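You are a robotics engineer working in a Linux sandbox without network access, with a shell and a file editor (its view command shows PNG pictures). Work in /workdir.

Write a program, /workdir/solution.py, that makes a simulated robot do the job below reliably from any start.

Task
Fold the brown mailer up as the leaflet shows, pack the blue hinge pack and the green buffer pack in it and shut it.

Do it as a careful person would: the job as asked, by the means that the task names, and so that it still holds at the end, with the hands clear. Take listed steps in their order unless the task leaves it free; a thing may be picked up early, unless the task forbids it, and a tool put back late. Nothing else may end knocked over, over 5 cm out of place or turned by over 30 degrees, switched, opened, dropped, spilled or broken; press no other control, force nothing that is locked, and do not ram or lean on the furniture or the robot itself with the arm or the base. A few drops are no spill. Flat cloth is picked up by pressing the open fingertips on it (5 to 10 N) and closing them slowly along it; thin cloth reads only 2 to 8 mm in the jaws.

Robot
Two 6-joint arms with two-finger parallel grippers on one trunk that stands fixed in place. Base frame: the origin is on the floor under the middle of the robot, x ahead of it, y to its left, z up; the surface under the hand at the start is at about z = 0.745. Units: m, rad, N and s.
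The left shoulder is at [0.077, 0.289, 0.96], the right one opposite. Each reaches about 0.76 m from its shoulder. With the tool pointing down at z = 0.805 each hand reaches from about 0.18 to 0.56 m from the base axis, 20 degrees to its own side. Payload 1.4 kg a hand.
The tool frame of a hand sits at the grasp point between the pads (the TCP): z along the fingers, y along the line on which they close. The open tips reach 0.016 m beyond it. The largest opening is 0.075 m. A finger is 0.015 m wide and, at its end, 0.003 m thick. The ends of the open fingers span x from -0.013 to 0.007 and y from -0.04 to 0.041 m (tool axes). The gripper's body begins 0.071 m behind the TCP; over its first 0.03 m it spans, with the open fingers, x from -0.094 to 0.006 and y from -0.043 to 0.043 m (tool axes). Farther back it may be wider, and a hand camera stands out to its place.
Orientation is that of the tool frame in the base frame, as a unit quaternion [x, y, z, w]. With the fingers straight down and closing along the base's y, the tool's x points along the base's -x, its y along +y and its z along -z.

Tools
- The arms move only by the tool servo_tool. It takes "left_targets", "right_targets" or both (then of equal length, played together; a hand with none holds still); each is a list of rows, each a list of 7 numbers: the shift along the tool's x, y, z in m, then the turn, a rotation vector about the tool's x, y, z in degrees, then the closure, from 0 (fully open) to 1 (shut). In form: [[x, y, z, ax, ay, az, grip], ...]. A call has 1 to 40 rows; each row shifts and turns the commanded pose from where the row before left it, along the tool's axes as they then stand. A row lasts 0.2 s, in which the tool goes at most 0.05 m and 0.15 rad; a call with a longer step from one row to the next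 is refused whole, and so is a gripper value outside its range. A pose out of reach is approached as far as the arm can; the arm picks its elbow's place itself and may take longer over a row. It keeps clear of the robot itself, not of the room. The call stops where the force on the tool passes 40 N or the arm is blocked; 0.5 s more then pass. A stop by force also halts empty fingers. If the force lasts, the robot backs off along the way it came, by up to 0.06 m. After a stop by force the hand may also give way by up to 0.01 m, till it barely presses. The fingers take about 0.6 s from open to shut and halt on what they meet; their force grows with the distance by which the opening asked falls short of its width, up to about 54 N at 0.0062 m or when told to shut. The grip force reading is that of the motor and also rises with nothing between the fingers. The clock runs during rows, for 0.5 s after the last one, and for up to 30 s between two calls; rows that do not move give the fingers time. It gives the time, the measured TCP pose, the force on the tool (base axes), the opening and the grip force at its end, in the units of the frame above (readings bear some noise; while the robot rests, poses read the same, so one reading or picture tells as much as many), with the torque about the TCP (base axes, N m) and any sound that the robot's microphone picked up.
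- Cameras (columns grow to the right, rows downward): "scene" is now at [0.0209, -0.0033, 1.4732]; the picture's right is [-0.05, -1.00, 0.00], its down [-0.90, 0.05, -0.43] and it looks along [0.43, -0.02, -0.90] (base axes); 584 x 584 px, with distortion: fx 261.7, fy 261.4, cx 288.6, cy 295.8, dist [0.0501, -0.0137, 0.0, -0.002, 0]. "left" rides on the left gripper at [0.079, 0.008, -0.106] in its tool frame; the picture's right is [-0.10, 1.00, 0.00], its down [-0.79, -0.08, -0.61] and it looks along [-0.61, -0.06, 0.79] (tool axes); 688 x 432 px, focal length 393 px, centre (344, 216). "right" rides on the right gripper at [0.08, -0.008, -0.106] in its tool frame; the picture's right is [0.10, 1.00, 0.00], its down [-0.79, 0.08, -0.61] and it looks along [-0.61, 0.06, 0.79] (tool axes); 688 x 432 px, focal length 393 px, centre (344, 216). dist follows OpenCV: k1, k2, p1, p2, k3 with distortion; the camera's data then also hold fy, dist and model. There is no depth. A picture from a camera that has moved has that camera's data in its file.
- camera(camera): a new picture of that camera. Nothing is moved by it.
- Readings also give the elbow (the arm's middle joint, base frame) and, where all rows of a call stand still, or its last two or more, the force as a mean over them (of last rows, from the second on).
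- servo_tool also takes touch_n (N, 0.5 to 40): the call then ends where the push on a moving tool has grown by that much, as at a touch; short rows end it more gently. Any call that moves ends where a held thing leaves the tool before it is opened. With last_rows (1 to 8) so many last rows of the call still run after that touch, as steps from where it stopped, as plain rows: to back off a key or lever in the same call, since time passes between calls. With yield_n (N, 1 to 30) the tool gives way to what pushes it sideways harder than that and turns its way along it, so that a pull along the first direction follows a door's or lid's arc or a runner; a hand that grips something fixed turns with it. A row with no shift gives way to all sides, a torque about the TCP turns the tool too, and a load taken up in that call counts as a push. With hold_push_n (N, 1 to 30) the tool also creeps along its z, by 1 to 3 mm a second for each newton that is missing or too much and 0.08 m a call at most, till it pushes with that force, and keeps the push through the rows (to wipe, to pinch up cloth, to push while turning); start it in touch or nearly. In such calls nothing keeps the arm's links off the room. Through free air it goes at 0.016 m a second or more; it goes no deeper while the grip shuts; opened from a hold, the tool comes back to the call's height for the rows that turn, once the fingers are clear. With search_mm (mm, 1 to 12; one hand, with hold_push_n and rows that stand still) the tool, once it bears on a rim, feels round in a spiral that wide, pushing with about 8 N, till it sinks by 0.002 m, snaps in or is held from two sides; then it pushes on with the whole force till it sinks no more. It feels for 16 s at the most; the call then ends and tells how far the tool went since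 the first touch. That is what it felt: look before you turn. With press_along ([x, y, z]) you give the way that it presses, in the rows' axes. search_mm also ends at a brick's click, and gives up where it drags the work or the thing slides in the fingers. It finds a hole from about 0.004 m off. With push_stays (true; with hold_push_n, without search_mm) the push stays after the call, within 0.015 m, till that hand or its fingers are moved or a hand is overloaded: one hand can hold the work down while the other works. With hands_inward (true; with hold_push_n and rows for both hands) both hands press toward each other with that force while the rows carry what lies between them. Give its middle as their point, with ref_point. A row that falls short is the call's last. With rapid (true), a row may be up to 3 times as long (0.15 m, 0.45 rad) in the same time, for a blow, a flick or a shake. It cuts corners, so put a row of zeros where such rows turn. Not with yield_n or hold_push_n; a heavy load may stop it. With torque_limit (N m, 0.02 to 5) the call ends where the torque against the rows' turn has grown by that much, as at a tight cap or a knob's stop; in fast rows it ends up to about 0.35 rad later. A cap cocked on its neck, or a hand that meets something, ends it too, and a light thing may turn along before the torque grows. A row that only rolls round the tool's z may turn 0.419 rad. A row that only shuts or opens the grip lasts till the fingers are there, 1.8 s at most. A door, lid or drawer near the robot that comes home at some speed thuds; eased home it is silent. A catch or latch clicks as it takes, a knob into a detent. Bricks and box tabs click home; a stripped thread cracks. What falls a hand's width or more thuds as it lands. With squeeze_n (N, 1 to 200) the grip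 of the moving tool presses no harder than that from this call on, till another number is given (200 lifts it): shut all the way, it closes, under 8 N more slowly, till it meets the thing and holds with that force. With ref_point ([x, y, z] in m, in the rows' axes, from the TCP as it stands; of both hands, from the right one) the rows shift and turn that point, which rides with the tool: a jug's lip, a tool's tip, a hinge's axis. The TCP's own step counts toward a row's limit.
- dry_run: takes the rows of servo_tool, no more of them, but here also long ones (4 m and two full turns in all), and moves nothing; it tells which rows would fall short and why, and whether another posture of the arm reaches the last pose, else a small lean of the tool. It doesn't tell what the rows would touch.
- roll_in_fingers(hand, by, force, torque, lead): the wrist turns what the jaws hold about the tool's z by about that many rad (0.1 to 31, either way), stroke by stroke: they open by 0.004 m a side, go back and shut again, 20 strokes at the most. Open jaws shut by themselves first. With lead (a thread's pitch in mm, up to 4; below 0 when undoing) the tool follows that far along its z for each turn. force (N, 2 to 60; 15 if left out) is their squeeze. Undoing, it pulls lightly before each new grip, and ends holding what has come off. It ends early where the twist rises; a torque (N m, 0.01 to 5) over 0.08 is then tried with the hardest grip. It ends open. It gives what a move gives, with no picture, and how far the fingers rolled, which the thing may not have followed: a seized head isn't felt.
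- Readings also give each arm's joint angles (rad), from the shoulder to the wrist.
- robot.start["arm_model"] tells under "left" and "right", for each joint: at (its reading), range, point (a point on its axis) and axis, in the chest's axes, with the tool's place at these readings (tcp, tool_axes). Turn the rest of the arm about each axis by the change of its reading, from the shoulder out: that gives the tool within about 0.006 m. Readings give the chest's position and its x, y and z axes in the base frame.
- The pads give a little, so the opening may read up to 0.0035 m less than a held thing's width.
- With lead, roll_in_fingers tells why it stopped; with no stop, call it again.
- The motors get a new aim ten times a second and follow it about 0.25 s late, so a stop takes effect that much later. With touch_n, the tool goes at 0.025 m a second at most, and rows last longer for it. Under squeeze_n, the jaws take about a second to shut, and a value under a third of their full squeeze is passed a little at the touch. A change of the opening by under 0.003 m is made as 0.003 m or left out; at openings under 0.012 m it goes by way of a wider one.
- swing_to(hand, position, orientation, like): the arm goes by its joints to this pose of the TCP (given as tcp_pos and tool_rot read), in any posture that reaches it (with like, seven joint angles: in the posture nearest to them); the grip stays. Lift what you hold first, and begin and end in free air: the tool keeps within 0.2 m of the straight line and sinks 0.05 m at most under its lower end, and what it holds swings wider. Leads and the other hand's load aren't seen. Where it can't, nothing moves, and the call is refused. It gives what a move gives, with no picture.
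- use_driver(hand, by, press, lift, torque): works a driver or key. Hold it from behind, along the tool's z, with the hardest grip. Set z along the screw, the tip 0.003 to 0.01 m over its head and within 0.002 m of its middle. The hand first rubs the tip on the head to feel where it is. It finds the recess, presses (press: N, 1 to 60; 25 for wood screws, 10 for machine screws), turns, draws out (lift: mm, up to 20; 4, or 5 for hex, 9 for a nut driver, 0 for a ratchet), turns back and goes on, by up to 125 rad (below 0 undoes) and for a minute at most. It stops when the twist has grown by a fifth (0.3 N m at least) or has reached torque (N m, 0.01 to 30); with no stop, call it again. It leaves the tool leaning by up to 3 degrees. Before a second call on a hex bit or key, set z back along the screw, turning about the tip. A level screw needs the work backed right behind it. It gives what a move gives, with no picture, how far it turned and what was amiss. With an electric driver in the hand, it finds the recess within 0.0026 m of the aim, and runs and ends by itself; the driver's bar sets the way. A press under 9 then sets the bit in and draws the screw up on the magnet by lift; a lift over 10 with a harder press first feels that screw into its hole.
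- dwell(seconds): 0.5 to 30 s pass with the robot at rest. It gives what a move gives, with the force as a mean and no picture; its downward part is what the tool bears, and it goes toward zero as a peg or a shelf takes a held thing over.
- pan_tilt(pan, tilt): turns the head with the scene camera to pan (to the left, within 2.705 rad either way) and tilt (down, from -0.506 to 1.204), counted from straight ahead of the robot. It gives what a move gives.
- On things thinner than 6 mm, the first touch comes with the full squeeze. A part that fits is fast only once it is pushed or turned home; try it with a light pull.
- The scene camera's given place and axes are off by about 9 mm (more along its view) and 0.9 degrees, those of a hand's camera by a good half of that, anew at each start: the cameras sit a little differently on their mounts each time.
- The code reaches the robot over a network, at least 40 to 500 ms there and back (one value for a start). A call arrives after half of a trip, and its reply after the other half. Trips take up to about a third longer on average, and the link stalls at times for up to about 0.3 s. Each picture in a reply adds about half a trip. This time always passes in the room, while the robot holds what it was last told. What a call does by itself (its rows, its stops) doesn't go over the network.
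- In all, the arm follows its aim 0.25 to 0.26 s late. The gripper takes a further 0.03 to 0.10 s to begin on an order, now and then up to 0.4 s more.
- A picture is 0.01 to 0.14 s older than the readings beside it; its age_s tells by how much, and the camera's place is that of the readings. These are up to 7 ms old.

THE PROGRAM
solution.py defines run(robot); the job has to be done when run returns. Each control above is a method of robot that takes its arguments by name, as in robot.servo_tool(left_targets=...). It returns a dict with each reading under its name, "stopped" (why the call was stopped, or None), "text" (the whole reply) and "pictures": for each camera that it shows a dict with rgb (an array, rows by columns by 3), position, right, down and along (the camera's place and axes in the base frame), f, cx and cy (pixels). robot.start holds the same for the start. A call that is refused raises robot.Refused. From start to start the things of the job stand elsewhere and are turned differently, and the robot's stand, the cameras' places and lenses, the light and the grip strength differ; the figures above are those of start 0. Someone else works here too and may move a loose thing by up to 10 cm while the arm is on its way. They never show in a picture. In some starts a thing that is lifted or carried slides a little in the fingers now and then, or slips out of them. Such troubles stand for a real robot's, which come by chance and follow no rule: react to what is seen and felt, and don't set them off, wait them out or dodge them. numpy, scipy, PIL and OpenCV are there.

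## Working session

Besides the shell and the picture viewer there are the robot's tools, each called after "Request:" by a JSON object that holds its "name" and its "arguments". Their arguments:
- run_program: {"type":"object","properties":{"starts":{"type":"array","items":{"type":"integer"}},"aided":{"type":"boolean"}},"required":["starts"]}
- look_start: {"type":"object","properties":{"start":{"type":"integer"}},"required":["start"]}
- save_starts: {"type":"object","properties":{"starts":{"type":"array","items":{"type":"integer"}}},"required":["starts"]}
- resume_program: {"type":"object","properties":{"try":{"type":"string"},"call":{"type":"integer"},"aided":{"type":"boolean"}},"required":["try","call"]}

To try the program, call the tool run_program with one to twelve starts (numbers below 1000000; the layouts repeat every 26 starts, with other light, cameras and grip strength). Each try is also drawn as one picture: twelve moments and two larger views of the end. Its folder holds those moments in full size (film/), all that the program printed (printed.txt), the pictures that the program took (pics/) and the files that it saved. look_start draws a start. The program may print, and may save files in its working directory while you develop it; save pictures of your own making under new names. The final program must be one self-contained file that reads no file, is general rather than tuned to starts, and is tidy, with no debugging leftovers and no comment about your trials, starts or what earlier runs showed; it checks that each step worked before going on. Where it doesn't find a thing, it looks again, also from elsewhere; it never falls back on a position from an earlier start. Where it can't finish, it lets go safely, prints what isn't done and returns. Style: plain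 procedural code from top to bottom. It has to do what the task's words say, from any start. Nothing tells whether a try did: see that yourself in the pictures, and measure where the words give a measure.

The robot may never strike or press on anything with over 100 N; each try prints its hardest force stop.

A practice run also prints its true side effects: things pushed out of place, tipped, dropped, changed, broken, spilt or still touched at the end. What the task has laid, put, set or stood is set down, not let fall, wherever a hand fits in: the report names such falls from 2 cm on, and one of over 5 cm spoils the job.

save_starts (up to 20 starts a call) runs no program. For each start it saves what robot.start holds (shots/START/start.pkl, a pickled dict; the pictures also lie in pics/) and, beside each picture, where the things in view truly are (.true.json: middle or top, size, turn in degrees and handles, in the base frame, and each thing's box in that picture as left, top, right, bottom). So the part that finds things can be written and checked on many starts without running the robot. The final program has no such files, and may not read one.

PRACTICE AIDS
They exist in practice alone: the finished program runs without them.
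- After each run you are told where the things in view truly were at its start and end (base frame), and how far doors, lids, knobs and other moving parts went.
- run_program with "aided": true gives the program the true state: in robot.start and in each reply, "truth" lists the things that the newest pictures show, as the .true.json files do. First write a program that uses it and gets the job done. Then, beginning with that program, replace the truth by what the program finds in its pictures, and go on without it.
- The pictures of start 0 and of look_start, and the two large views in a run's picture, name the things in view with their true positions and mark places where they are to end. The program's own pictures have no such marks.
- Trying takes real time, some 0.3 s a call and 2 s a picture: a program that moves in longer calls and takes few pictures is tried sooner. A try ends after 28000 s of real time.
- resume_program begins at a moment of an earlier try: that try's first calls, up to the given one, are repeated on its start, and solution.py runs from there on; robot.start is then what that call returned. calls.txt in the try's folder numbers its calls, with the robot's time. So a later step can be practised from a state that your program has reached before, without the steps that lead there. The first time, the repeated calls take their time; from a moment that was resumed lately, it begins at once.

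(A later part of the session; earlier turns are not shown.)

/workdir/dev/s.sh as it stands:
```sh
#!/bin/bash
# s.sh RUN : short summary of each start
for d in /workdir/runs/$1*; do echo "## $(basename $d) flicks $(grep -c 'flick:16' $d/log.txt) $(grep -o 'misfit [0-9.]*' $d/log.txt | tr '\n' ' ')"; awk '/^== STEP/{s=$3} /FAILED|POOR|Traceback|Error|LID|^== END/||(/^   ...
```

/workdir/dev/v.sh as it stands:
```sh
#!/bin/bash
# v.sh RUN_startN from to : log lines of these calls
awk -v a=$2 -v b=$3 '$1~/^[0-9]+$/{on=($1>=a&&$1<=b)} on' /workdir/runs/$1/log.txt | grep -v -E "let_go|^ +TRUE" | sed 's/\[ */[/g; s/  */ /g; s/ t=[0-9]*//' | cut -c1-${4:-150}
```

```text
truly, at the start (base frame, m): brown mailer middle [0.375, 0.025, 0.746], turned -90.0 degrees; blue hinge pack middle [0.428, 0.361, 0.755], turned -105.0 degrees; brown mailer inside top [0.379, 0.025, 0.748], turned -90.0 degrees; green buffer pack middle [0.412, -0.336, 0.754], turned -91.0 degrees; brown mailer right front ear middle [0.276, -0.11, 0.746], turned to -0.0 degrees (shut 90.0, open 0.0); brown mailer right outer wall middle [0.375, -0.117, 0.746], turned to 0.0 degrees (shut 90.0, open 0.0); brown mailer right wall top middle [0.375, -0.155, 0.746], turned to 0.0 degrees (shut 90.0, open 0.0); brown mailer left front ear middle [0.276, 0.16, 0.746], turned to -0.0 degrees (shut 90.0, open 0.0); brown mailer right inner wall middle [0.375, -0.192, 0.746], turned to 0.0 degrees (shut 90.0, open 0.0); brown mailer left outer wall middle [0.375, 0.167, 0.746], turned to 0.0 degrees (shut 90.0, open 0.0); brown mailer front wall middle [0.275, 0.025, 0.746], turned to 0.0 degrees (shut 90.0, open 0.0); brown mailer left wall top middle [0.375, 0.205, 0.746], turned to 0.0 degrees (shut 90.0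, open 0.0); brown mailer right back ear middle [0.474, -0.11, 0.746], turned to 0.0 degrees (shut 90.0, open 0.0); brown mailer left inner wall middle [0.375, 0.242, 0.746], turned to 0.0 degrees (shut 90.0, open 0.0); brown mailer left back ear middle [0.474, 0.16, 0.746], turned to 0.0 degrees (shut 90.0, open 0.0); brown mailer back wall middle [0.476, 0.025, 0.746], turned to -0.0 degrees (shut 90.0, open 0.0)
truly, at the end (base frame, m): brown mailer right wall top middle [0.401, -0.111, 0.815], turned to 86.4 degrees (shut 90.0, open 0.0); brown mailer left wall top middle [0.403, 0.099, 0.815], turned to 89.9 degrees (shut 90.0, open 0.0); brown mailer right outer wall middle [0.401, -0.114, 0.781], turned to 89.6 degrees (shut 90.0, open 0.0); brown mailer left outer wall middle [0.403, 0.103, 0.781], turned to 89.6 degrees (shut 90.0, open 0.0); brown mailer right inner wall middle [0.402, -0.107, 0.781], turned to 93.0 degrees (shut 90.0, open 0.0); brown mailer left inner wall middle [0.403, 0.096, 0.781], turned to 89.5 degrees (shut 90.0, open 0.0); brown mailer right lid wing middle [0.402, -0.101, 0.787], turned to 93.5 degrees (shut 90.0, open 0.0); brown mailer left lid wing middle [0.403, 0.09, 0.787], turned to 93.0 degrees (shut 90.0, open 0.0); brown mailer front wall middle [0.335, -0.005, 0.78], turned to 89.2 degrees (shut 90.0, open 0.0); brown mailer lid middle [0.403, -0.006, 0.812], turned to 90.9 degrees (shut 90.0, open 0.0)
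truly, parts that move: brown mailer right front ear turns from 90 (shut) to 0 (open) degrees: -0 at the start, -3.5 to 123.9 on the way, 89.6 at the end; brown mailer right outer wall turns from 90 (shut) to 0 (open) degrees: 0 at the start, 0 to 94 on the way, 89.6 at the end; brown mailer right wall top turns from 90 (shut) to 0 (open) degrees: 0 at the start, -0.3 to 89.4 on the way, 86.4 at the end; brown mailer left front ear turns from 90 (shut) to 0 (open) degrees: -0 at the start, -3.5 to 153.4 on the way, 89.6 at the end; brown mailer right inner wall turns from 90 (shut) to 0 (open) degrees: 0 at the start, 0 to 113.4 on the way, 93 at the end; brown mailer left outer wall turns from 90 (shut) to 0 (open) degrees: 0 at the start, 0 to 90.4 on the way, 89.6 at the end; brown mailer front wall turns from 90 (shut) to 0 (open) degrees: 0 at the start, 0 to 137.1 on the way, 89.2 at the end; brown mailer left wall top turns from 90 (shut) to 0 (open) degrees: 0 at the start, 0 to 95.3 on the way, 89.9 at the end

start 108: the program ran to its end; ended at 1144 s after 437 calls; force stops 0; side effects: none; picture: runs/083_start108/film.png
truly, at the start (base frame, m): brown mailer middle [0.325, 0.075, 0.746], turned -90.0 degrees; blue hinge pack middle [0.386, 0.435, 0.755], turned -170.0 degrees; brown mailer inside top [0.329, 0.075, 0.748], turned -90.0 degrees; green buffer pack middle [0.31, -0.275, 0.754], turned -87.0 degrees; brown mailer right wall top middle [0.325, -0.105, 0.746], turned to 0.0 degrees (shut 90.0, open 0.0); brown mailer right outer wall middle [0.325, -0.067, 0.746], turned to 0.0 degrees (shut 90.0, open 0.0); brown mailer right inner wall middle [0.325, -0.142, 0.746], turned to 0.0 degrees (shut 90.0, open 0.0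); brown mailer right front ear middle [0.226, -0.06, 0.746], turned to -0.0 degrees (shut 90.0, open 0.0); brown mailer right back ear middle [0.424, -0.06, 0.746], turned to 0.0 degrees (shut 90.0, open 0.0); brown mailer left outer wall middle [0.325, 0.217, 0.746], turned to 0.0 degrees (shut 90.0, open 0.0); brown mailer left wall top middle [0.325, 0.255, 0.746], turned to 0.0 degrees (shut 90.0, open 0.0); brown mailer left back ear middle [0.424, 0.21, 0.746], turned to 0.0 degrees (shut 90.0, open 0.0); brown mailer left inner wall middle [0.325, 0.292, 0.746], turned to 0.0 degrees (shut 90.0, open 0.0); brown mailer left front ear middle [0.226, 0.21, 0.746], turned to -0.0 degrees (shut 90.0, open 0.0); brown mailer front wall middle [0.225, 0.075, 0.746], turned to 0.0 degrees (shut 90.0, open 0.0); brown mailer back wall middle [0.426, 0.075, 0.746], turned to -0.0 degrees (shut 90.0, open 0.0)
truly, at the end (base frame, m): brown mailer left wall top middle [0.424, 0.102, 0.814], turned to 90.8 degrees (shut 90.0, open 0.0); brown mailer right wall top middle [0.423, -0.108, 0.815], turned to 86.4 degrees (shut 90.0, open 0.0); brown mailer left outer wall middle [0.424, 0.105, 0.781], turned to 89.6 degrees (shut 90.0, open 0.0); brown mailer right outer wall middle [0.423, -0.112, 0.781], turned to 89.6 degrees (shut 90.0, open 0.0); brown mailer left inner wall middle [0.424, 0.098, 0.781], turned to 88.6 degrees (shut 90.0, open 0.0); brown mailer left lid wing middle [0.424, 0.093, 0.787], turned to 92.7 degrees (shut 90.0, open 0.0); brown mailer right inner wall middle [0.423, -0.105, 0.781], turned to 93.0 degrees (shut 90.0, open 0.0); brown mailer right lid wing middle [0.423, -0.099, 0.787], turned to 93.2 degrees (shut 90.0, open 0.0); brown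 mailer front wall middle [0.357, -0.003, 0.78], turned to 89.2 degrees (shut 90.0, open 0.0); brown mailer lid middle [0.424, -0.003, 0.812], turned to 90.9 degrees (shut 90.0, open 0.0)
truly, parts that move: brown mailer right wall top turns from 90 (shut) to 0 (open) degrees: 0 at the start, -0.2 to 89.7 on the way, 86.4 at the end; brown mailer right outer wall turns from 90 (shut) to 0 (open) degrees: 0 at the start, -0.1 to 95.1 on the way, 89.6 at the end; brown mailer right inner wall turns from 90 (shut) to 0 (open) degrees: 0 at the start, 0 to 115 on the way, 93 at the end; brown mailer right front ear turns from 90 (shut) to 0 (open) degrees: -0 at the start, -3.7 to 123.7 on the way, 89.6 at the end; brown mailer right back ear turns from 90 (shut) to 0 (open) degrees: 0 at the start, -15.1 to 129.7 on the way, 89.6 at the end; brown mailer left outer wall turns from 90 (shut) to 0 (open) degrees: 0 at the start, 0 to 90.4 on the way, 89.6 at the end; brown mailer left wall top turns from 90 (shut) to 0 (open) degrees: 0 at the start, 0 to 96.7 on the way, 90.8 at the end; brown mailer left back ear turns from 90 (shut) to 0 (open) degrees: 0 at the start, -0.9 to 158.7 on the way, 89.6 at the end

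start 99: the program ran to its end; ended at 2018 s after 961 calls; force stops 1, the hardest at 40 N; side effects: none; picture: runs/083_start99/film.png
truly, at the start (base frame, m): brown mailer middle [0.375, 0.025, 0.746], turned -90.0 degrees; blue hinge pack middle [0.369, 0.388, 0.755], turned 45.0 degrees; brown mailer inside top [0.379, 0.025, 0.748], turned -90.0 degrees; green buffer pack middle [0.391, -0.333, 0.754], turned -66.0 degrees; brown mailer right front ear middle [0.276, -0.11, 0.746], turned to -0.0 degrees (shut 90.0, open 0.0); brown mailer right outer wall middle [0.375, -0.117, 0.746], turned to 0.0 degrees (shut 90.0, open 0.0); brown mailer right wall top middle [0.375, -0.155, 0.746], turned to 0.0 degrees (shut 90.0, open 0.0); brown mailer right inner wall middle [0.375, -0.192, 0.746], turned to 0.0 degrees (shut 90.0, open 0.0); brown mailer left front ear middle [0.276, 0.16, 0.746], turned to -0.0 degrees (shut 90.0, open 0.0); brown mailer front wall middle [0.275, 0.025, 0.746], turned to 0.0 degrees (shut 90.0, open 0.0); brown mailer left outer wall middle [0.375, 0.167, 0.746], turned to 0.0 degrees (shut 90.0, open 0.0); brown mailer right back ear middle [0.474, -0.11, 0.746], turned to 0.0 degrees (shut 90.0, open 0.0); brown mailer left wall top middle [0.375, 0.205, 0.746], turned to 0.0 degrees (shut 90.0, open 0.0); brown mailer left inner wall middle [0.375, 0.242, 0.746], turned to 0.0 degrees (shut 90.0, open 0.0); brown mailer left back ear middle [0.474, 0.16, 0.746], turned to 0.0 degrees (shut 90.0, open 0.0); brown mailer back wall middle [0.476, 0.025, 0.746], turned to -0.0 degrees (shut 90.0, open 0.0)
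truly, at the end (base frame, m): brown mailer middle [0.4, 0.038, 0.747], turned -103.0 degrees; blue hinge pack middle [0.369, 0.388, 0.755], turned 45.0 degrees; brown mailer inside top [0.404, 0.037, 0.748], turned -103.0 degrees; green buffer pack middle [0.391, -0.333, 0.754], turned -66.0 degrees; brown mailer left inner wall middle [0.448, 0.25, 0.747], turned to 0.0 degrees (shut 90.0, open 0.0); brown mailer left front ear middle [0.381, 0.167, 0.783], turned to 56.7 degrees (shut 90.0, open 0.0); brown mailer left wall top middle [0.44, 0.214, 0.747], turned to 0.1 degrees (shut 90.0, open 0.0); brown mailer left outer wall middle [0.431, 0.177, 0.746], turned to -0.0 degrees (shut 90.0, open 0.0); brown mailer right wall top middle [0.363, -0.131, 0.748], turned to 154.3 degrees (shut 90.0, open 0.0); brown mailer right lid wing middle [0.467, -0.102, 0.877], turned to -1.1 degrees (shut 90.0, open 0.0); brown mailer left back ear middle [0.473, 0.144, 0.784], turned to 61.0 degrees (shut 90.0, open 0.0); brown mailer left lid wing middle [0.52, 0.137, 0.877], turned to 0.0 degrees (shut 90.0, open 0.0); brown mailer right front ear middle [0.301, -0.078, 0.779], turned to -0.0 degrees (shut 90.0, open 0.0); brown mailer right outer wall middle [0.369, -0.101, 0.746], turned to -0.0 degrees (shut 90.0, open 0.0); brown mailer right inner wall middle [0.371, -0.095, 0.75], turned to 25.3 degrees (shut 90.0, open 0.0); brown mailer right back ear middle [0.42, -0.081, 0.785], turned to 76.4 degrees (shut 90.0, open 0.0)
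truly, parts that move: brown mailer right front ear turns from 90 (shut) to 0 (open) degrees: -0 at the start, -2.3 to 0.4 on the way, -0 at the end; brown mailer right outer wall turns from 90 (shut) to 0 (open) degrees: 0 at the start, -1.4 to 2 on the way, -0 at the end; brown mailer right wall top turns from 90 (shut) to 0 (open) degrees: 0 at the start, -0.8 to 156.7 on the way, 154.3 at the end; brown mailer right inner wall turns from 90 (shut) to 0 (open) degrees: 0 at the start, -0.5 to 27.9 on the way, 25.3 at the end; brown mailer left front ear turns from 90 (shut) to 0 (open) degrees: -0 at the start, -2.3 to 125.7 on the way, 56.7 at the end; brown mailer front wall turns from 90 (shut) to 0 (open) degrees: 0 at the start, 0 to 136.2 on the way, 80.4 at the end; brown mailer left outer wall turns from 90 (shut) to 0 (open) degrees: 0 at the start, 0 to 10.8 on the way, -0 at the end; brown mailer right back ear turns from 90 (shut) to 0 (open) degrees: 0 at the start, -13.7 to 135.1 on the way, 76.4 at the end
Not done, because the right side wall has not locked: locking the first side wall, locking the second side wall, centring the tray, packing the blue hinge pack, packing the green buffer pack, folding the tuck flap, folding in the left wing, folding in the right wing, tipping the lid, shutting the lid

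start 101: the program ran to its end; ended at 1134 s after 439 calls; force stops 0; side effects: none; picture: runs/083_start101/film.png
truly, at the start (base frame, m): brown mailer middle [0.375, -0.025, 0.746], turned -90.0 degrees; blue hinge pack middle [0.37, 0.329, 0.755], turned -101.0 degrees; brown mailer inside top [0.379, -0.025, 0.748], turned -90.0 degrees; green buffer pack middle [0.371, -0.362, 0.754], turned -90.0 degrees; brown mailer left front ear middle [0.276, 0.11, 0.746], turned to -0.0 degrees (shut 90.0, open 0.0); brown mailer left outer wall middle [0.375, 0.117, 0.746], turned to 0.0 degrees (shut 90.0, open 0.0); brown mailer left wall top middle [0.375, 0.155, 0.746], turned to 0.0 degrees (shut 90.0, open 0.0); brown mailer left inner wall middle [0.375, 0.192, 0.746], turned to 0.0 degrees (shut 90.0, open 0.0); brown mailer front wall middle [0.275, -0.025, 0.746], turned to 0.0 degrees (shut 90.0, open 0.0); brown mailer left back ear middle [0.474, 0.11, 0.746], turned to 0.0 degrees (shut 90.0, open 0.0); brown mailer back wall middle [0.476, -0.025, 0.746], turned to -0.0 degrees (shut 90.0, open 0.0); brown mailer right inner wall middle [0.375, -0.242, 0.746], turned to 0.0 degrees (shut 90.0, open 0.0); brown mailer left lid wing middle [0.576, 0.098, 0.746], turned to 0.0 degrees (shut 90.0, open 0.0); brown mailer right front ear middle [0.276, -0.16, 0.746], turned to -0.0 degrees (shut 90.0, open 0.0); brown mailer right wall top middle [0.375, -0.205, 0.746], turned to 0.0 degrees (shut 90.0, open 0.0); brown mailer right outer wall middle [0.375, -0.167, 0.746], turned to 0.0 degrees (shut 90.0, open 0.0)
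truly, at the end (base frame, m): brown mailer left wall top middle [0.424, 0.109, 0.815], turned to 88.7 degrees (shut 90.0, open 0.0); brown mailer right wall top middle [0.429, -0.101, 0.814], turned to 90.9 degrees (shut 90.0, open 0.0); brown mailer left outer wall middle [0.424, 0.113, 0.781], turned to 89.6 degrees (shut 90.0, open 0.0); brown mailer left inner wall middle [0.424, 0.106, 0.781], turned to 90.7 degrees (shut 90.0, open 0.0); brown mailer right outer wall middle [0.429, -0.104, 0.781], turned to 89.6 degrees (shut 90.0, open 0.0); brown mailer left lid wing middle [0.424, 0.102, 0.787], turned to 89.2 degrees (shut 90.0, open 0.0); brown mailer right inner wall middle [0.429, -0.097, 0.781], turned to 88.5 degrees (shut 90.0, open 0.0); brown mailer right lid wing middle [0.429, -0.093, 0.787], turned to 89.1 degrees (shut 90.0, open 0.0); brown mailer front wall middle [0.359, 0.003, 0.78], turned to 89.2 degrees (shut 90.0, open 0.0); brown mailer lid middle [0.427, 0.004, 0.812], turned to 90.9 degrees (shut 90.0, open 0.0)
truly, parts that move: brown mailer left front ear turns from 90 (shut) to 0 (open) degrees: -0 at the start, -3.5 to 123.1 on the way, 89.6 at the end; brown mailer left outer wall turns from 90 (shut) to 0 (open) degrees: 0 at the start, -0.1 to 95.2 on the way, 89.6 at the end; brown mailer left wall top turns from 90 (shut) to 0 (open) degrees: 0 at the start, -0.2 to 91.5 on the way, 88.7 at the end; brown mailer left inner wall turns from 90 (shut) to 0 (open) degrees: 0 at the start, 0 to 108.4 on the way, 90.7 at the end; brown mailer front wall turns from 90 (shut) to 0 (open) degrees: 0 at the start, 0 to 137.1 on the way, 89.2 at the end; brown mailer left back ear turns from 90 (shut) to 0 (open) degrees: 0 at the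 start, -14.1 to 128 on the way, 89.6 at the end; brown mailer back wall turns from 90 (shut) to 0 (open) degrees: -0 at the start, -0 to 142.5 on the way, 91.1 at the end; brown mailer right inner wall turns from 90 (shut) to 0 (open) degrees: 0 at the start, 0 to 107.7 on the way, 88.5 at the end

start 103: the program ran to its end; ended at 1258 s after 438 calls; force stops 0; side effects: none; picture: runs/083_start103/film.png
truly, at the start (base frame, m): brown mailer middle [0.375, 0.075, 0.746], turned -90.0 degrees; blue hinge pack middle [0.426, 0.423, 0.755], turned 173.0 degrees; brown mailer inside top [0.379, 0.075, 0.748], turned -90.0 degrees; green buffer pack middle [0.407, -0.275, 0.754], turned -79.0 degrees; brown mailer left front ear middle [0.276, 0.21, 0.746], turned to -0.0 degrees (shut 90.0, open 0.0); brown mailer left outer wall middle [0.375, 0.217, 0.746], turned to 0.0 degrees (shut 90.0, open 0.0); brown mailer left wall top middle [0.375, 0.255, 0.746], turned to 0.0 degrees (shut 90.0, open 0.0); brown mailer left inner wall middle [0.375, 0.292, 0.746], turned to 0.0 degrees (shut 90.0, open 0.0); brown mailer right front ear middle [0.276, -0.06, 0.746], turned to -0.0 degrees (shut 90.0, open 0.0); brown mailer right wall top middle [0.375, -0.105, 0.746], turned to 0.0 degrees (shut 90.0, open 0.0); brown mailer right outer wall middle [0.375, -0.067, 0.746], turned to 0.0 degrees (shut 90.0, open 0.0); brown mailer right inner wall middle [0.375, -0.142, 0.746], turned to 0.0 degrees (shut 90.0, open 0.0); brown mailer left back ear middle [0.474, 0.21, 0.746], turned to 0.0 degrees (shut 90.0, open 0.0); brown mailer front wall middle [0.275, 0.075, 0.746], turned to 0.0 degrees (shut 90.0, open 0.0); brown mailer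 right back ear middle [0.474, -0.06, 0.746], turned to 0.0 degrees (shut 90.0, open 0.0); brown mailer back wall middle [0.476, 0.075, 0.746], turned to -0.0 degrees (shut 90.0, open 0.0)
truly, at the end (base frame, m): brown mailer right wall top middle [0.404, -0.109, 0.815], turned to 86.9 degrees (shut 90.0, open 0.0); brown mailer left wall top middle [0.401, 0.101, 0.815], turned to 89.5 degrees (shut 90.0, open 0.0); brown mailer right outer wall middle [0.405, -0.112, 0.781], turned to 89.6 degrees (shut 90.0, open 0.0); brown mailer left outer wall middle [0.4, 0.105, 0.781], turned to 89.6 degrees (shut 90.0, open 0.0); brown mailer right inner wall middle [0.404, -0.105, 0.781], turned to 92.5 degrees (shut 90.0, open 0.0); brown mailer right lid wing middle [0.404, -0.099, 0.787], turned to 94.6 degrees (shut 90.0, open 0.0); brown mailer left inner wall middle [0.401, 0.097, 0.781], turned to 89.9 degrees (shut 90.0, open 0.0); brown mailer left lid wing middle [0.401, 0.092, 0.787], turned to 91.9 degrees (shut 90.0, open 0.0); brown mailer front wall middle [0.336, -0.005, 0.78], turned to 89.2 degrees (shut 90.0, open 0.0); brown mailer lid middle [0.403, -0.004, 0.812], turned to 90.9 degrees (shut 90.0, open 0.0)
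truly, parts that move: brown mailer left front ear turns from 90 (shut) to 0 (open) degrees: -0 at the start, -3.9 to 154.1 on the way, 89.6 at the end; brown mailer left outer wall turns from 90 (shut) to 0 (open) degrees: 0 at the start, 0 to 90.4 on the way, 89.6 at the end; brown mailer left wall top turns from 90 (shut) to 0 (open) degrees: 0 at the start, 0 to 96.2 on the way, 89.5 at the end; brown mailer left inner wall turns from 90 (shut) to 0 (open) degrees: 0 at the start, 0 to 109.7 on the way, 89.9 at the end; brown mailer right front ear turns from 90 (shut) to 0 (open) degrees: -0 at the start, -3.9 to 121.4 on the way, 89.6 at the end; brown mailer right wall top turns from 90 (shut) to 0 (open) degrees: 0 at the start, -0.2 to 89.6 on the way, 86.9 at the end; brown mailer right outer wall turns from 90 (shut) to 0 (open) degrees: 0 at the start, 0 to 93.9 on the way, 89.6 at the end; brown mailer right inner wall turns from 90 (shut) to 0 (open) degrees: 0 at the start, 0 to 109.8 on the way, 92.5 at the end

start 112: the program ran to its end; ended at 1125 s after 430 calls; force stops 0; side effects: none; picture: runs/083_start112/film.png
truly, at the start (base frame, m): brown mailer middle [0.375, -0.025, 0.746], turned -90.0 degrees; blue hinge pack middle [0.415, 0.324, 0.755], turned 0.0 degrees; brown mailer inside top [0.379, -0.025, 0.748], turned -90.0 degrees; green buffer pack middle [0.36, -0.349, 0.754], turned -101.0 degrees; brown mailer left front ear middle [0.276, 0.11, 0.746], turned to -0.0 degrees (shut 90.0, open 0.0); brown mailer right front ear middle [0.276, -0.16, 0.746], turned to -0.0 degrees (shut 90.0, open 0.0); brown mailer left outer wall middle [0.375, 0.117, 0.746], turned to 0.0 degrees (shut 90.0, open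 0.0); brown mailer right outer wall middle [0.375, -0.167, 0.746], turned to 0.0 degrees (shut 90.0, open 0.0); brown mailer left wall top middle [0.375, 0.155, 0.746], turned to 0.0 degrees (shut 90.0, open 0.0); brown mailer right wall top middle [0.375, -0.205, 0.746], turned to 0.0 degrees (shut 90.0, open 0.0); brown mailer front wall middle [0.275, -0.025, 0.746], turned to 0.0 degrees (shut 90.0, open 0.0); brown mailer left inner wall middle [0.375, 0.192, 0.746], turned to 0.0 degrees (shut 90.0, open 0.0); brown mailer right inner wall middle [0.375, -0.242, 0.746], turned to 0.0 degrees (shut 90.0, open 0.0); brown mailer left back ear middle [0.474, 0.11, 0.746], turned to 0.0 degrees (shut 90.0, open 0.0); brown mailer right back ear middle [0.474, -0.16, 0.746], turned to 0.0 degrees (shut 90.0, open 0.0); brown mailer back wall middle [0.476, -0.025, 0.746], turned to -0.0 degrees (shut 90.0, open 0.0)
truly, at the end (base frame, m): brown mailer left wall top middle [0.395, 0.116, 0.815], turned to 86.3 degrees (shut 90.0, open 0.0); brown mailer right wall top middle [0.408, -0.094, 0.815], turned to 89.7 degrees (shut 90.0, open 0.0); brown mailer left outer wall middle [0.395, 0.12, 0.781], turned to 89.6 degrees (shut 90.0, open 0.0); brown mailer left inner wall middle [0.396, 0.113, 0.781], turned to 93.1 degrees (shut 90.0, open 0.0); brown mailer right outer wall middle [0.409, -0.097, 0.781], turned to 89.6 degrees (shut 90.0, open 0.0); brown mailer left lid wing middle [0.396, 0.106, 0.787], turned to 94.5 degrees (shut 90.0, open 0.0); brown mailer right inner wall middle [0.408, -0.09, 0.781], turned to 89.7 degrees (shut 90.0, open 0.0); brown mailer right lid wing middle [0.408, -0.085, 0.787], turned to 90.7 degrees (shut 90.0, open 0.0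); brown mailer front wall middle [0.335, 0.007, 0.78], turned to 89.2 degrees (shut 90.0, open 0.0); brown mailer lid middle [0.402, 0.011, 0.812], turned to 90.9 degrees (shut 90.0, open 0.0)
truly, parts that move: brown mailer left front ear turns from 90 (shut) to 0 (open) degrees: -0 at the start, -3.8 to 124.5 on the way, 89.6 at the end; brown mailer right front ear turns from 90 (shut) to 0 (open) degrees: -0 at the start, -3.8 to 155.9 on the way, 89.6 at the end; brown mailer left outer wall turns from 90 (shut) to 0 (open) degrees: 0 at the start, -0.1 to 95 on the way, 89.6 at the end; brown mailer right outer wall turns from 90 (shut) to 0 (open) degrees: 0 at the start, 0 to 90.4 on the way, 89.6 at the end; brown mailer left wall top turns from 90 (shut) to 0 (open) degrees: 0 at the start, -0.3 to 89.8 on the way, 86.3 at the end; brown mailer right wall top turns from 90 (shut) to 0 (open) degrees: 0 at the start, 0 to 95.8 on the way, 89.7 at the end; brown mailer front wall turns from 90 (shut) to 0 (open) degrees: 0 at the start, 0 to 137.3 on the way, 89.2 at the end; brown mailer left inner wall turns from 90 (shut) to 0 (open) degrees: 0 at the start, 0 to 113 on the way, 93.1 at the end

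start 114: the program ran to its end; ended at 1159 s after 420 calls; force stops 0; side effects: none; picture: runs/083_start114/film.png
truly, at the start (base frame, m): brown mailer middle [0.375, -0.025, 0.746], turned -90.0 degrees; blue hinge pack middle [0.356, 0.336, 0.755], turned -169.0 degrees; brown mailer inside top [0.379, -0.025, 0.748], turned -90.0 degrees; green buffer pack middle [0.397, -0.375, 0.754], turned -105.0 degrees; brown mailer left front ear middle [0.276, 0.11, 0.746], turned to -0.0 degrees (shut 90.0, open 0.0); brown mailer right front ear middle [0.276, -0.16, 0.746], turned to -0.0 degrees (shut 90.0, open 0.0); brown mailer front wall middle [0.275, -0.025, 0.746], turned to 0.0 degrees (shut 90.0, open 0.0); brown mailer left outer wall middle [0.375, 0.117, 0.746], turned to 0.0 degrees (shut 90.0, open 0.0); brown mailer right outer wall middle [0.375, -0.167, 0.746], turned to 0.0 degrees (shut 90.0, open 0.0); brown mailer left wall top middle [0.375, 0.155, 0.746], turned to 0.0 degrees (shut 90.0, open 0.0); brown mailer right wall top middle [0.375, -0.205, 0.746], turned to 0.0 degrees (shut 90.0, open 0.0); brown mailer left inner wall middle [0.375, 0.192, 0.746], turned to 0.0 degrees (shut 90.0, open 0.0); brown mailer right inner wall middle [0.375, -0.242, 0.746], turned to 0.0 degrees (shut 90.0, open 0.0); brown mailer right back ear middle [0.474, -0.16, 0.746], turned to 0.0 degrees (shut 90.0, open 0.0); brown mailer left back ear middle [0.474, 0.11, 0.746], turned to 0.0 degrees (shut 90.0, open 0.0); brown mailer back wall middle [0.476, -0.025, 0.746], turned to -0.0 degrees (shut 90.0, open 0.0)
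truly, at the end (base frame, m): brown mailer right wall top middle [0.418, -0.089, 0.814], turned to 90.6 degrees (shut 90.0, open 0.0); brown mailer left wall top middle [0.409, 0.121, 0.815], turned to 87.9 degrees (shut 90.0, open 0.0); brown mailer right outer wall middle [0.418, -0.092, 0.781], turned to 89.6 degrees (shut 90.0, open 0.0); brown mailer left outer wall middle [0.409, 0.125, 0.781], turned to 89.6 degrees (shut 90.0, open 0.0); brown mailer right inner wall middle [0.418, -0.085, 0.781], turned to 88.8 degrees (shut 90.0, open 0.0); brown mailer left inner wall middle [0.409, 0.117, 0.781], turned to 91.5 degrees (shut 90.0, open 0.0); brown mailer right lid wing middle [0.418, -0.08, 0.787], turned to 91.3 degrees (shut 90.0, open 0.0); brown mailer left lid wing middle [0.409, 0.112, 0.787], turned to 92.6 degrees (shut 90.0, open 0.0); brown mailer front wall middle [0.347, 0.013, 0.78], turned to 89.2 degrees (shut 90.0, open 0.0); brown mailer lid middle [0.414, 0.016, 0.812], turned to 90.9 degrees (shut 90.0, open 0.0)
truly, parts that move: brown mailer left front ear turns from 90 (shut) to 0 (open) degrees: -0 at the start, -3 to 125.5 on the way, 89.6 at the end; brown mailer right front ear turns from 90 (shut) to 0 (open) degrees: -0 at the start, -3 to 152.6 on the way, 89.6 at the end; brown mailer front wall turns from 90 (shut) to 0 (open) degrees: 0 at the start, 0 to 136.8 on the way, 89.2 at the end; brown mailer left outer wall turns from 90 (shut) to 0 (open) degrees: 0 at the start, 0 to 94.8 on the way, 89.6 at the end; brown mailer right outer wall turns from 90 (shut) to 0 (open) degrees: 0 at the start, 0 to 90.4 on the way, 89.6 at the end; brown mailer left wall top turns from 90 (shut) to 0 (open) degrees: 0 at the start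, -0.3 to 90.2 on the way, 87.9 at the end; brown mailer right wall top turns from 90 (shut) to 0 (open) degrees: 0 at the start, 0 to 98.9 on the way, 90.6 at the end; brown mailer left inner wall turns from 90 (shut) to 0 (open) degrees: 0 at the start, 0 to 108.1 on the way, 91.5 at the end

start 115: the program ran to its end; ended at 1187 s after 418 calls; force stops 0; side effects: none; picture: runs/083_start115/film.png
truly, at the start (base frame, m): brown mailer middle [0.375, 0.025, 0.746], turned -90.0 degrees; blue hinge pack middle [0.356, 0.391, 0.755], turned -23.0 degrees; brown mailer inside top [0.379, 0.025, 0.748], turned -90.0 degrees; green buffer pack middle [0.392, -0.323, 0.754], turned -87.0 degrees; brown mailer left wall top middle [0.375, 0.205, 0.746], turned to 0.0 degrees (shut 90.0, open 0.0); brown mailer left outer wall middle [0.375, 0.167, 0.746], turned to 0.0 degrees (shut 90.0, open 0.0); brown mailer right front ear middle [0.276, -0.11, 0.746], turned to -0.0 degrees (shut 90.0, open 0.0); brown mailer left inner wall middle [0.375, 0.242, 0.746], turned to 0.0 degrees (shut 90.0, open 0.0); brown mailer right outer wall middle [0.375, -0.117, 0.746], turned to 0.0 degrees (shut 90.0, open 0.0); brown mailer right wall top middle [0.375, -0.155, 0.746], turned to 0.0 degrees (shut 90.0, open 0.0); brown mailer left front ear middle [0.276, 0.16, 0.746], turned to -0.0 degrees (shut 90.0, open 0.0); brown mailer right inner wall middle [0.375, -0.192, 0.746], turned to 0.0 degrees (shut 90.0, open 0.0); brown mailer front wall middle [0.275, 0.025, 0.746], turned to 0.0 degrees (shut 90.0, open 0.0); brown mailer left back ear middle [0.474, 0.16, 0.746], turned to 0.0 degrees (shut 90.0, open 0.0); brown mailer right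 back ear middle [0.474, -0.11, 0.746], turned to 0.0 degrees (shut 90.0, open 0.0); brown mailer back wall middle [0.476, 0.025, 0.746], turned to -0.0 degrees (shut 90.0, open 0.0)
truly, at the end (base frame, m): brown mailer right wall top middle [0.424, -0.104, 0.815], turned to 86.9 degrees (shut 90.0, open 0.0); brown mailer left wall top middle [0.418, 0.106, 0.814], turned to 90.4 degrees (shut 90.0, open 0.0); brown mailer right outer wall middle [0.424, -0.107, 0.781], turned to 89.6 degrees (shut 90.0, open 0.0); brown mailer left outer wall middle [0.418, 0.11, 0.781], turned to 89.6 degrees (shut 90.0, open 0.0); brown mailer right inner wall middle [0.424, -0.1, 0.781], turned to 92.5 degrees (shut 90.0, open 0.0); brown mailer right lid wing middle [0.424, -0.096, 0.787], turned to 90.7 degrees (shut 90.0, open 0.0); brown mailer left inner wall middle [0.418, 0.102, 0.781], turned to 89.0 degrees (shut 90.0, open 0.0); brown mailer left lid wing middle [0.418, 0.098, 0.787], turned to 90.0 degrees (shut 90.0, open 0.0); brown mailer front wall middle [0.354, -0.001, 0.78], turned to 89.2 degrees (shut 90.0, open 0.0); brown mailer lid middle [0.421, 0.001, 0.812], turned to 90.9 degrees (shut 90.0, open 0.0)
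truly, parts that move: brown mailer left wall top turns from 90 (shut) to 0 (open) degrees: 0 at the start, 0 to 95.4 on the way, 90.4 at the end; brown mailer left outer wall turns from 90 (shut) to 0 (open) degrees: 0 at the start, -0.1 to 90.4 on the way, 89.6 at the end; brown mailer right front ear turns from 90 (shut) to 0 (open) degrees: -0 at the start, -3.3 to 121.8 on the way, 89.6 at the end; brown mailer left inner wall turns from 90 (shut) to 0 (open) degrees: 0 at the start, 0 to 109.5 on the way, 89 at the end; brown mailer right outer wall turns from 90 (shut) to 0 (open) degrees: 0 at the start, 0 to 95.1 on the way, 89.6 at the end; brown mailer right wall top turns from 90 (shut) to 0 (open) degrees: 0 at the start, -0.2 to 90.8 on the way, 86.9 at the end; brown mailer left front ear turns from 90 (shut) to 0 (open) degrees: -0 at the start, -3.3 to 154 on the way, 89.6 at the end; brown mailer right inner wall turns from 90 (shut) to 0 (open) degrees: 0 at the start, 0 to 109.9 on the way, 92.5 at the end

start 119: the program ran to its end; ended at 1172 s after 418 calls; force stops 0; side effects: none; picture: runs/083_start119/film.png
truly, at the start (base frame, m): brown mailer middle [0.375, -0.025, 0.746], turned -90.0 degrees; blue hinge pack middle [0.433, 0.336, 0.755], turned 71.0 degrees; brown mailer inside top [0.379, -0.025, 0.748], turned -90.0 degrees; green buffer pack middle [0.415, -0.382, 0.754], turned -94.0 degrees; brown mailer right front ear middle [0.276, -0.16, 0.746], turned to -0.0 degrees (shut 90.0, open 0.0); brown mailer right outer wall middle [0.375, -0.167, 0.746], turned to 0.0 degrees (shut 90.0, open 0.0); brown mailer left front ear middle [0.276, 0.11, 0.746], turned to -0.0 degrees (shut 90.0,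 open 0.0); brown mailer right wall top middle [0.375, -0.205, 0.746], turned to 0.0 degrees (shut 90.0, open 0.0); brown mailer right inner wall middle [0.375, -0.242, 0.746], turned to 0.0 degrees (shut 90.0, open 0.0); brown mailer front wall middle [0.275, -0.025, 0.746], turned to 0.0 degrees (shut 90.0, open 0.0); brown mailer left outer wall middle [0.375, 0.117, 0.746], turned to 0.0 degrees (shut 90.0, open 0.0); brown mailer left wall top middle [0.375, 0.155, 0.746], turned to 0.0 degrees (shut 90.0, open 0.0); brown mailer left inner wall middle [0.375, 0.192, 0.746], turned to 0.0 degrees (shut 90.0, open 0.0); brown mailer right back ear middle [0.474, -0.16, 0.746], turned to 0.0 degrees (shut 90.0, open 0.0); brown mailer back wall middle [0.476, -0.025, 0.746], turned to -0.0 degrees (shut 90.0, open 0.0); brown mailer left back ear middle [0.474, 0.11, 0.746], turned to 0.0 degrees (shut 90.0, open 0.0)
truly, at the end (base frame, m): brown mailer left wall top middle [0.417, 0.102, 0.815], turned to 87.4 degrees (shut 90.0, open 0.0); brown mailer right wall top middle [0.42, -0.109, 0.815], turned to 90.4 degrees (shut 90.0, open 0.0); brown mailer left outer wall middle [0.417, 0.105, 0.781], turned to 89.6 degrees (shut 90.0, open 0.0); brown mailer right outer wall middle [0.42, -0.112, 0.781], turned to 89.6 degrees (shut 90.0, open 0.0); brown mailer left inner wall middle [0.417, 0.098, 0.781], turned to 92.0 degrees (shut 90.0, open 0.0); brown mailer left lid wing middle [0.418, 0.092, 0.787], turned to 92.9 degrees (shut 90.0, open 0.0); brown mailer right inner wall middle [0.42, -0.105, 0.781], turned to 89.0 degrees (shut 90.0, open 0.0); brown mailer right lid wing middle [0.42, -0.101, 0.787], turned to 90.1 degrees (shut 90.0, open 0.0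); brown mailer front wall middle [0.352, -0.004, 0.78], turned to 89.2 degrees (shut 90.0, open 0.0); brown mailer lid middle [0.419, -0.004, 0.812], turned to 90.9 degrees (shut 90.0, open 0.0)
truly, parts that move: brown mailer right front ear turns from 90 (shut) to 0 (open) degrees: -0 at the start, -3.1 to 153.4 on the way, 89.6 at the end; brown mailer right outer wall turns from 90 (shut) to 0 (open) degrees: 0 at the start, 0 to 90.4 on the way, 89.6 at the end; brown mailer left front ear turns from 90 (shut) to 0 (open) degrees: -0 at the start, -3.1 to 124.2 on the way, 89.6 at the end; brown mailer right wall top turns from 90 (shut) to 0 (open) degrees: 0 at the start, 0 to 99 on the way, 90.4 at the end; brown mailer right inner wall turns from 90 (shut) to 0 (open) degrees: 0 at the start, -0.1 to 109.4 on the way, 89 at the end; brown mailer front wall turns from 90 (shut) to 0 (open) degrees: 0 at the start, 0 to 136.8 on the way, 89.2 at the end; brown mailer left outer wall turns from 90 (shut) to 0 (open) degrees: 0 at the start, -0.1 to 94.9 on the way, 89.6 at the end; brown mailer left wall top turns from 90 (shut) to 0 (open) degrees: 0 at the start, -0.2 to 90 on the way, 87.4 at the end
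```

```bash
cd /workdir; dev/s.sh 083 | cut -c1-150 | head -70
```

```text
## 083_start101 flicks 3 misfit 1.08 
  [8]   ! 285 stopped in row 7 (left hand): the held thing left the tool; the commanded pose is now the measured one []
  [8] 289 FAILED the blue hinge pack is not in the jaws
  [13] 416 LID 41 true 41.2
  [14] 439 LID 89 true 90.9
  [14] == END t=1134 box [-1 -1  0] -1 B=91 F=89 Lid=91 Tuck=89 lI=91 lO=90 lT=89 lW=89 lbe=90 lfe=90 rI=88 rO=90 rT=91 rW=89 rbe=90 rfe=90
## 083_start103 flicks 4 misfit 1.04 
  [5]   ! 205 stopped in row 18 (right hand): the held thing left the tool; the commanded pose is now the measured one []
  [13] 415 LID 39 true 40.8
  [14] 438 LID 87 true 90.9
  [14] == END t=1258 box [-1 -2  0] -0 B=91 F=89 Lid=91 Tuck=89 lI=90 lO=90 lT=90 lW=92 lbe=90 lfe=90 rI=92 rO=90 rT=87 rW=95 rbe=90 rfe=90
## 083_start104 flicks 3 misfit 0.95 
  [13] 404 LID 43 true 40.9
  [14] 427 LID 87 true 90.9
  [14] == END t=1124 box [1 1 0] -0 B=91 F=89 Lid=91 Tuck=89 lI=92 lO=90 lT=88 lW=91 lbe=90 lfe=90 rI=89 rO=90 rT=90 rW=94 rbe=90 rfe=90
## 083_start105 flicks 4 misfit 1.10 
  [8]   ! 300 stopped in row 23 (left hand): the held thing left the tool; the commanded pose is now the measured one []
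  [8] 304 FAILED the blue hinge pack is not in the jaws
  [13] 431 LID 39 true 41.0
  [14] 454 LID 87 true 90.9
  [14] == END t=1174 box [-1 -1  0] -1 B=91 F=89 Lid=91 Tuck=89 lI=92 lO=90 lT=87 lW=93 lbe=90 lfe=90 rI=90 rO=90 rT=89 rW=89 rbe=90 rfe=90
## 083_start106 flicks 3 misfit 1.03 
  [13] 420 LID 43 true 41.5
  [14] 443 LID 87 true 90.9
  [14] == END t=1184 box [0 1 0] 0 B=91 F=89 Lid=91 Tuck=89 lI=91 lO=90 lT=88 lW=93 lbe=90 lfe=90 rI=91 rO=90 rT=88 rW=93 rbe=90 rfe=90
## 083_start107 flicks 3 misfit 1.22 
  [13] 397 LID 39 true 39.6
  [14] 420 LID 89 true 90.9
  [14] == END t=1165 box [ 0 -1  0] 0 B=91 F=89 Lid=91 Tuck=89 lI=90 lO=90 lT=90 lW=93 lbe=90 lfe=90 rI=93 rO=90 rT=86 rW=94 rbe=90 rfe=90
## 083_start108 flicks 3 misfit 0.89 
  [13] 414 LID 41 true 41.1
  [14] 437 LID 91 true 90.9
  [14] == END t=1144 box [ 1 -2  0] 0 B=91 F=89 Lid=91 Tuck=89 lI=89 lO=90 lT=91 lW=93 lbe=90 lfe=90 rI=93 rO=90 rT=86 rW=93 rbe=90 rfe=90
## 083_start112 flicks 3 misfit 1.02 
  [12]   ! 376 stopped in row 5 (right hand): the held thing left the tool; the commanded pose is now the measured one []
  [13] 407 LID 41 true 41.6
  [14] 430 LID 87 true 90.9
  [14] == END t=1125 box [ 0 -1  0] 1 B=91 F=89 Lid=91 Tuck=89 lI=93 lO=90 lT=86 lW=94 lbe=90 lfe=90 rI=90 rO=90 rT=90 rW=91 rbe=90 rfe=90
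## 083_start114 flicks 3 misfit 0.99 
  [13] 397 LID 41 true 42.0
  [14] 420 LID 85 true 90.9
  [14] == END t=1159 box [-1  0  0] 1 B=91 F=89 Lid=91 Tuck=89 lI=92 lO=90 lT=88 lW=93 lbe=90 lfe=90 rI=89 rO=90 rT=91 rW=91 rbe=90 rfe=90
## 083_start115 flicks 3 misfit 1.16 
  [13] 395 LID 43 true 41.7
  [14] 418 LID 87 true 90.9
  [14] == END t=1187 box [ 0 -2  0] 0 B=91 F=89 Lid=91 Tuck=89 lI=89 lO=90 lT=90 lW=90 lbe=90 lfe=90 rI=92 rO=90 rT=87 rW=91 rbe=90 rfe=90
## 083_start119 flicks 3 misfit 1.21 
  [13] 395 LID 43 true 41.2
  [14] 418 LID 87 true 90.9
  [14] == END t=1172 box [ 0 -1  0] 0 B=91 F=89 Lid=91 Tuck=89 lI=92 lO=90 lT=87 lW=93 lbe=90 lfe=90 rI=89 rO=90 rT=90 rW=90 rbe=90 rfe=90
## 083_start99 flicks 59 misfit 0.98 
  [5] 243 FAILED the right side wall has not locked
  [5] 462 FAILED the right side wall has not locked
  [5]   ! 521 stopped in row 30 (right hand): the force on the tool passed its limit at 40 N (the readings are from after the stop); the commanded pos
  [5]   ! 659  ["right hand out of reach, approached as far as the arm can: row 6 (row 6: the arm would meet the robot's body; short by 0.007 m and 0.
  [5] 684 FAILED the right side wall has not locked
  [5]   ! 859  ["right hand out of reach, approached as far as the arm can: row 4 (row 4: the arm would meet the robot's body; short by 0.005 m and 0.
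  [5] 902 FAILED the right side wall has not locked
  [5]   ! 910  ["right hand out of reach, approached as far as the arm can: row 12 (row 12: the arm would meet the robot's body; short by 0.012 m and 
  [5]   ! 912  ["right hand out of reach, approached as far as the arm can: row 1 (row 1: the arm would meet the robot's body; short by 0.007 m and 0.
  [5]   ! 930  ["right hand out of reach, approached as far as the arm can: row 6 (row 6: the arm would meet the robot's body; short by 0.009 m and 0.
  [5]   ! 939  ["right hand out of reach, approached as far as the arm can: row 6 (row 6: the arm would meet the robot's body; short by 0.007 m and 0.
  [5]   ! 948  ["right hand out of reach, approached as far as the arm can: row 6 (row 6: the arm would meet the robot's body; short by 0.014 m and 0.
  [5] 957 FAILED the right side wall has not locked
  [5] == END t=2018 box [0 0 1] -0 B=78 F=80 lbe=61 lfe=57 rI=25 rT=154 rW=-1 rbe=76
```

```bash
cd /workdir; grep -n "== STEP" runs/083_start99/log.txt; dev/v.sh 083_start99 95 185 140
```

```text
1:== STEP 0 calibrate call 2 t=2
24:== STEP 1 raise_end_walls call 53 t=87
66:== STEP 2 crease_front_wall call 103 t=250
78:== STEP 3 fold_ears left call 116 t=293
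96:== STEP 4 fold_ears right call 135 t=349
114:== STEP 5 fold_side_wall first call 154 t=405
97 l raise_front_wall:23 [-70 -36 38] e [10 -2 5] 3 F [-2 2 1] op 2 | box [-5 -5 7] 2 TILT 5 B=77 F=96
98 l raise_front_wall:25 [-81 -31 30] e [2 -1 3] 1 F [0 -1 -1] op 2 | box [1 -2 4] -0 TILT 3 F=55
99 l raise_front_wall:26 [-82 -29 29] e [1 1 2] 0 F [1 -2 0] op 22 | box [0 -2 1] -0 F=51 rO=0
100 l raise_front_wall:27 [-128 -30 106] e [2 0 3] 0 F [1 0 -1] op 22 | box [0 -1 0] -0 F=49
103 SURVEY raise_end_walls:11 at 409 30 0.2 moved 1 -1 q=0.85 miss=1 extra=1 F=47 B=75 Lid=1 rbe=8 
== STEP 2 crease_front_wall call 103
104 SURVEY crease_front_wall:8 at 409 30 0.1 moved 0 -0 q=0.85 miss=0 extra=0 F=47 B=75 Lid=1 rbe=8 
105 r bear_on:2 [-2 203 14] e [-2 -2 0] 0 F [0 -1 1] op 0 | box [0 1 0] -0 
106 r bear_on:3 [-3 206 -1] e [-3 1 -4] 1 F [0 1 22] op 0 | box [0 1 1] -0 
107 l crease_front_wall:10 [-132 -41 44] e [-2 -1 -1] 0 F [-1 0 1] op 0 | box [0 1 1] -0 
108 l crease_front_wall:12 [-39 -41 34] e [-11 -1 0] 2 F [-6 0 5] op 0 | box [1 0 0] -0 F=136 lfe=-1
109 wait 10 | box [2 0 0] -0 rfe=-2
110 l crease_front_wall:14 [-99 -40 120] e [1 0 0] 0 F [1 0 0] op 0 | box [2 0 1] -0 F=80
113 r lift_off:3 [-1 217 132] e [1 1 4] 0 F [0 -1 -1] op 0 | box [2 0 0] -0 
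116 SURVEY crease_front_wall:17 at 410 30 -0.2 moved 2 0 q=0.86 miss=0 extra=0 F=79 B=75 Lid=1 rbe=8 
== STEP 3 fold_ears left call 116
117 SURVEY fold_ears:1 at 410 30 -0.2 moved -0 -0 q=0.88 miss=0 extra=0 F=79 B=75 Lid=1 rbe=8 
118 r bear_on:2 [0 41 16] e [0 -1 2] 0 F [0 -1 2] op 53 | box [0 0 0] 0 
119 r bear_on:3 [-2 44 3] e [-2 2 0] 1 F [1 -1 17] op 53 | box [0 0 0] 0 
120 l push_in_ear:3 [-92 162 14] e [-3 4 -2] 1 F [-1 7 4] op 0 | box [0 -1 0] 0 
121 l push_in_ear:6 [-35 79 31] e [2 3 -1] 1 F [1 0 1] op 0 | box [0 -1 0] 0 F=74 lfe=126
122 wait 3 | box [0 -1 0] 0 
123 l push_in_ear:9 [-33 180 71] e [0 2 -1] 0 F [-1 -1 -1] op 0 | box [0 -1 0] 0 lfe=71
124 l push_in_ear:10 [-33 200 132] e [0 2 0] 0 F [0 0 -1] op 0 | box [0 -1 0] 0 
125 l push_in_ear:3 [87 157 12] e [-2 -1 -2] 1 F [4 2 -2] op 0 | box [0 -1 0] 0 
126 l push_in_ear:6 [37 79 33] e [-2 2 0] 1 F [-1 1 1] op 0 | box [0 -1 0] 0 B=73 lbe=129
127 wait 3 | box [0 -1 0] 0 
128 l push_in_ear:9 [34 177 74] e [-1 -1 0] 0 F [0 -1 -1] op 0 | box [0 -1 0] 0 lbe=73
129 l push_in_ear:10 [34 200 133] e [0 2 -1] 0 F [0 0 0] op 0 | box [0 -1 0] 0 
132 r lift_off:3 [-3 54 134] e [0 0 1] 0 F [0 0 -1] op 53 | box [0 0 0] 0 
135 SURVEY fold_ears:8 at 415 29 0.3 moved 5 -1 q=0.66 miss=19 extra=60 F=79 B=76 Lid=1 lfe=70 lbe=71 rbe=8 
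== STEP 4 fold_ears right call 135
136 SURVEY fold_ears:1 at 415 29 0.2 moved 0 -0 q=0.66 miss=19 extra=54 F=79 B=76 Lid=1 lfe=70 lbe=71 rbe=8 
137 l bear_on:2 [0 40 13] e [0 -2 -1] 0 F [0 -1 1] op 54 | box [-5 1 0] -0 
138 l bear_on:3 [-2 43 4] e [-2 1 1] 1 F [0 0 15] op 54 | box [-5 1 0] -0 
139 r push_in_ear:3 [-89 167 9] e [0 9 -6] 2 F [0 -4 2] op 0 | box [-5 1 0] -0 
140 r push_in_ear:6 [-39 76 32] e [-2 0 1] 0 F [1 0 0] op 0 | box [-5 1 0] -0 
141 wait 3 | box [-5 1 0] -0 
142 r push_in_ear:9 [-33 179 72] e [1 1 0] 0 F [-1 1 0] op 0 | box [-5 1 0] -0 
143 r push_in_ear:10 [-35 197 133] e [-2 -1 1] 0 F [-1 2 -1] op 0 | box [-5 1 0] -0 
144 r push_in_ear:3 [89 159 18] e [0 2 3] 0 F [-1 0 1] op 0 | box [-5 1 0] -0 
145 r push_in_ear:6 [38 78 32] e [0 2 0] 1 F [-2 -1 3] op 0 | box [-5 1 0] -0 B=69 rbe=135
146 wait 3 | box [-5 1 0] -0 
147 r push_in_ear:9 [36 180 71] e [2 2 -3] 0 F [-1 0 -2] op 0 | box [-5 1 0] -0 rbe=76
148 r push_in_ear:10 [35 197 134] e [1 -1 1] 0 F [1 1 0] op 0 | box [-5 1 0] -0 
151 l lift_off:3 [0 55 135] e [2 2 1] 0 F [0 0 -1] op 54 | box [-5 1 0] -0 
154 SURVEY fold_ears:8 at 415 29 0.1 moved -0 0 q=0.66 miss=25 extra=30 F=79 B=73 Lid=1 lfe=70 lbe=71 rfe=70 rbe=73 
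== STEP 5 fold_side_wall first call 154
155 SURVEY survey_side:4 at 415 28 0.3 moved -0 -1 q=0.74 miss=11 extra=30 F=79 B=72 Lid=1 lfe=70 lbe=71 rfe=70 rbe=73 rO=-4 rT=0 rI=1 
156 l bear_on:2 [-2 41 16] e [-2 -1 2] 0 F [0 -1 2] op 52 | box [-4 2 0] -0 
157 l bear_on:3 [-2 44 3] e [-2 2 0] 1 F [1 0 18] op 52 | box [-4 2 0] -0 
158 r flick:11 [-3 238 16] e [-3 0 -1] 0 F [-1 -1 1] op 30 | box [-4 2 0] -0 
159 r flick:12 [-2 239 5] e [-2 1 -1] 0 F [0 -1 6] op 30 | box [-4 2 0] -0 
160 r flick:14 [0 231 4] e [0 22 0] 4 F [-2 -6 6] op 30 | box [-4 2 0] -0 
162 r flick:16 [1 200 55] e [1 5 -1] 2 F [1 0 0] op 30 | box [-4 2 0] -0 
164 r flick:20 [1 249 76] e [1 0 1] 0 F [1 1 0] op 30 | box [-4 2 0] -0 
165 r flick:11 [0 238 18] e [0 1 1] 0 F [0 -1 0] op 30 | box [-4 2 0] -0 
166 r flick:12 [-1 239 5] e [-1 1 -1] 0 F [0 -1 8] op 30 | box [-4 2 0] -0 
167 r flick:14 [0 231 4] e [0 22 -1] 4 F [-1 -4 4] op 30 | box [-4 2 0] -0 
169 r flick:16 [0 198 59] e [0 3 3] 1 F [0 1 -1] op 30 | box [-4 2 0] -0 
171 r flick:20 [-2 248 77] e [-2 -1 2] 0 F [1 0 0] op 30 | box [-4 2 0] -0 
172 r flick:11 [-1 238 17] e [-1 1 0] 0 F [-1 0 0] op 30 | box [-4 2 0] -0 
173 r flick:12 [0 238 5] e [0 0 -1] 0 F [2 0 6] op 30 | box [-4 2 0] -0 
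174 r flick:14 [1 231 4] e [1 22 -1] 4 F [-2 -6 4] op 30 | box [-4 2 0] -0 
176 r flick:16 [2 200 54] e [2 5 -2] 2 F [0 1 0] op 30 | box [-4 2 0] -0 
178 r flick:20 [-1 249 75] e [-1 0 0] 0 F [0 -1 -1] op 30 | box [-4 2 0] -0 
179 r flick:21 [0 179 66] e [0 1 0] 0 F [0 -1 0] op 30 | box [-4 2 0] -0 
180 wait 2 | box [-4 2 0] -0 
181 r flick:23 [0 258 82] e [0 -1 1] 0 F [0 0 -1] op 30 | box [-4 2 0] -0 
182 r lift_strip:4 [4 228 27] e [18 23 -2] 7 F [0 -8 1] op 60 | box [-4 2 0] -0 
183 r lift_strip:6 [-9 207 33] e [5 2 4] 2 F [-1 1 0] op 0 | box [-4 3 0] -0 
184 r lift_strip:8 [-14 254 74] e [0 0 3] 0 F [0 0 -1] op 60 | box [-4 3 0] -0 
185 r flick:11 [0 237 16] e [0 -1 -1] 1 F [-1 1 1] op 30 | box [-4 3 0] -0 
```

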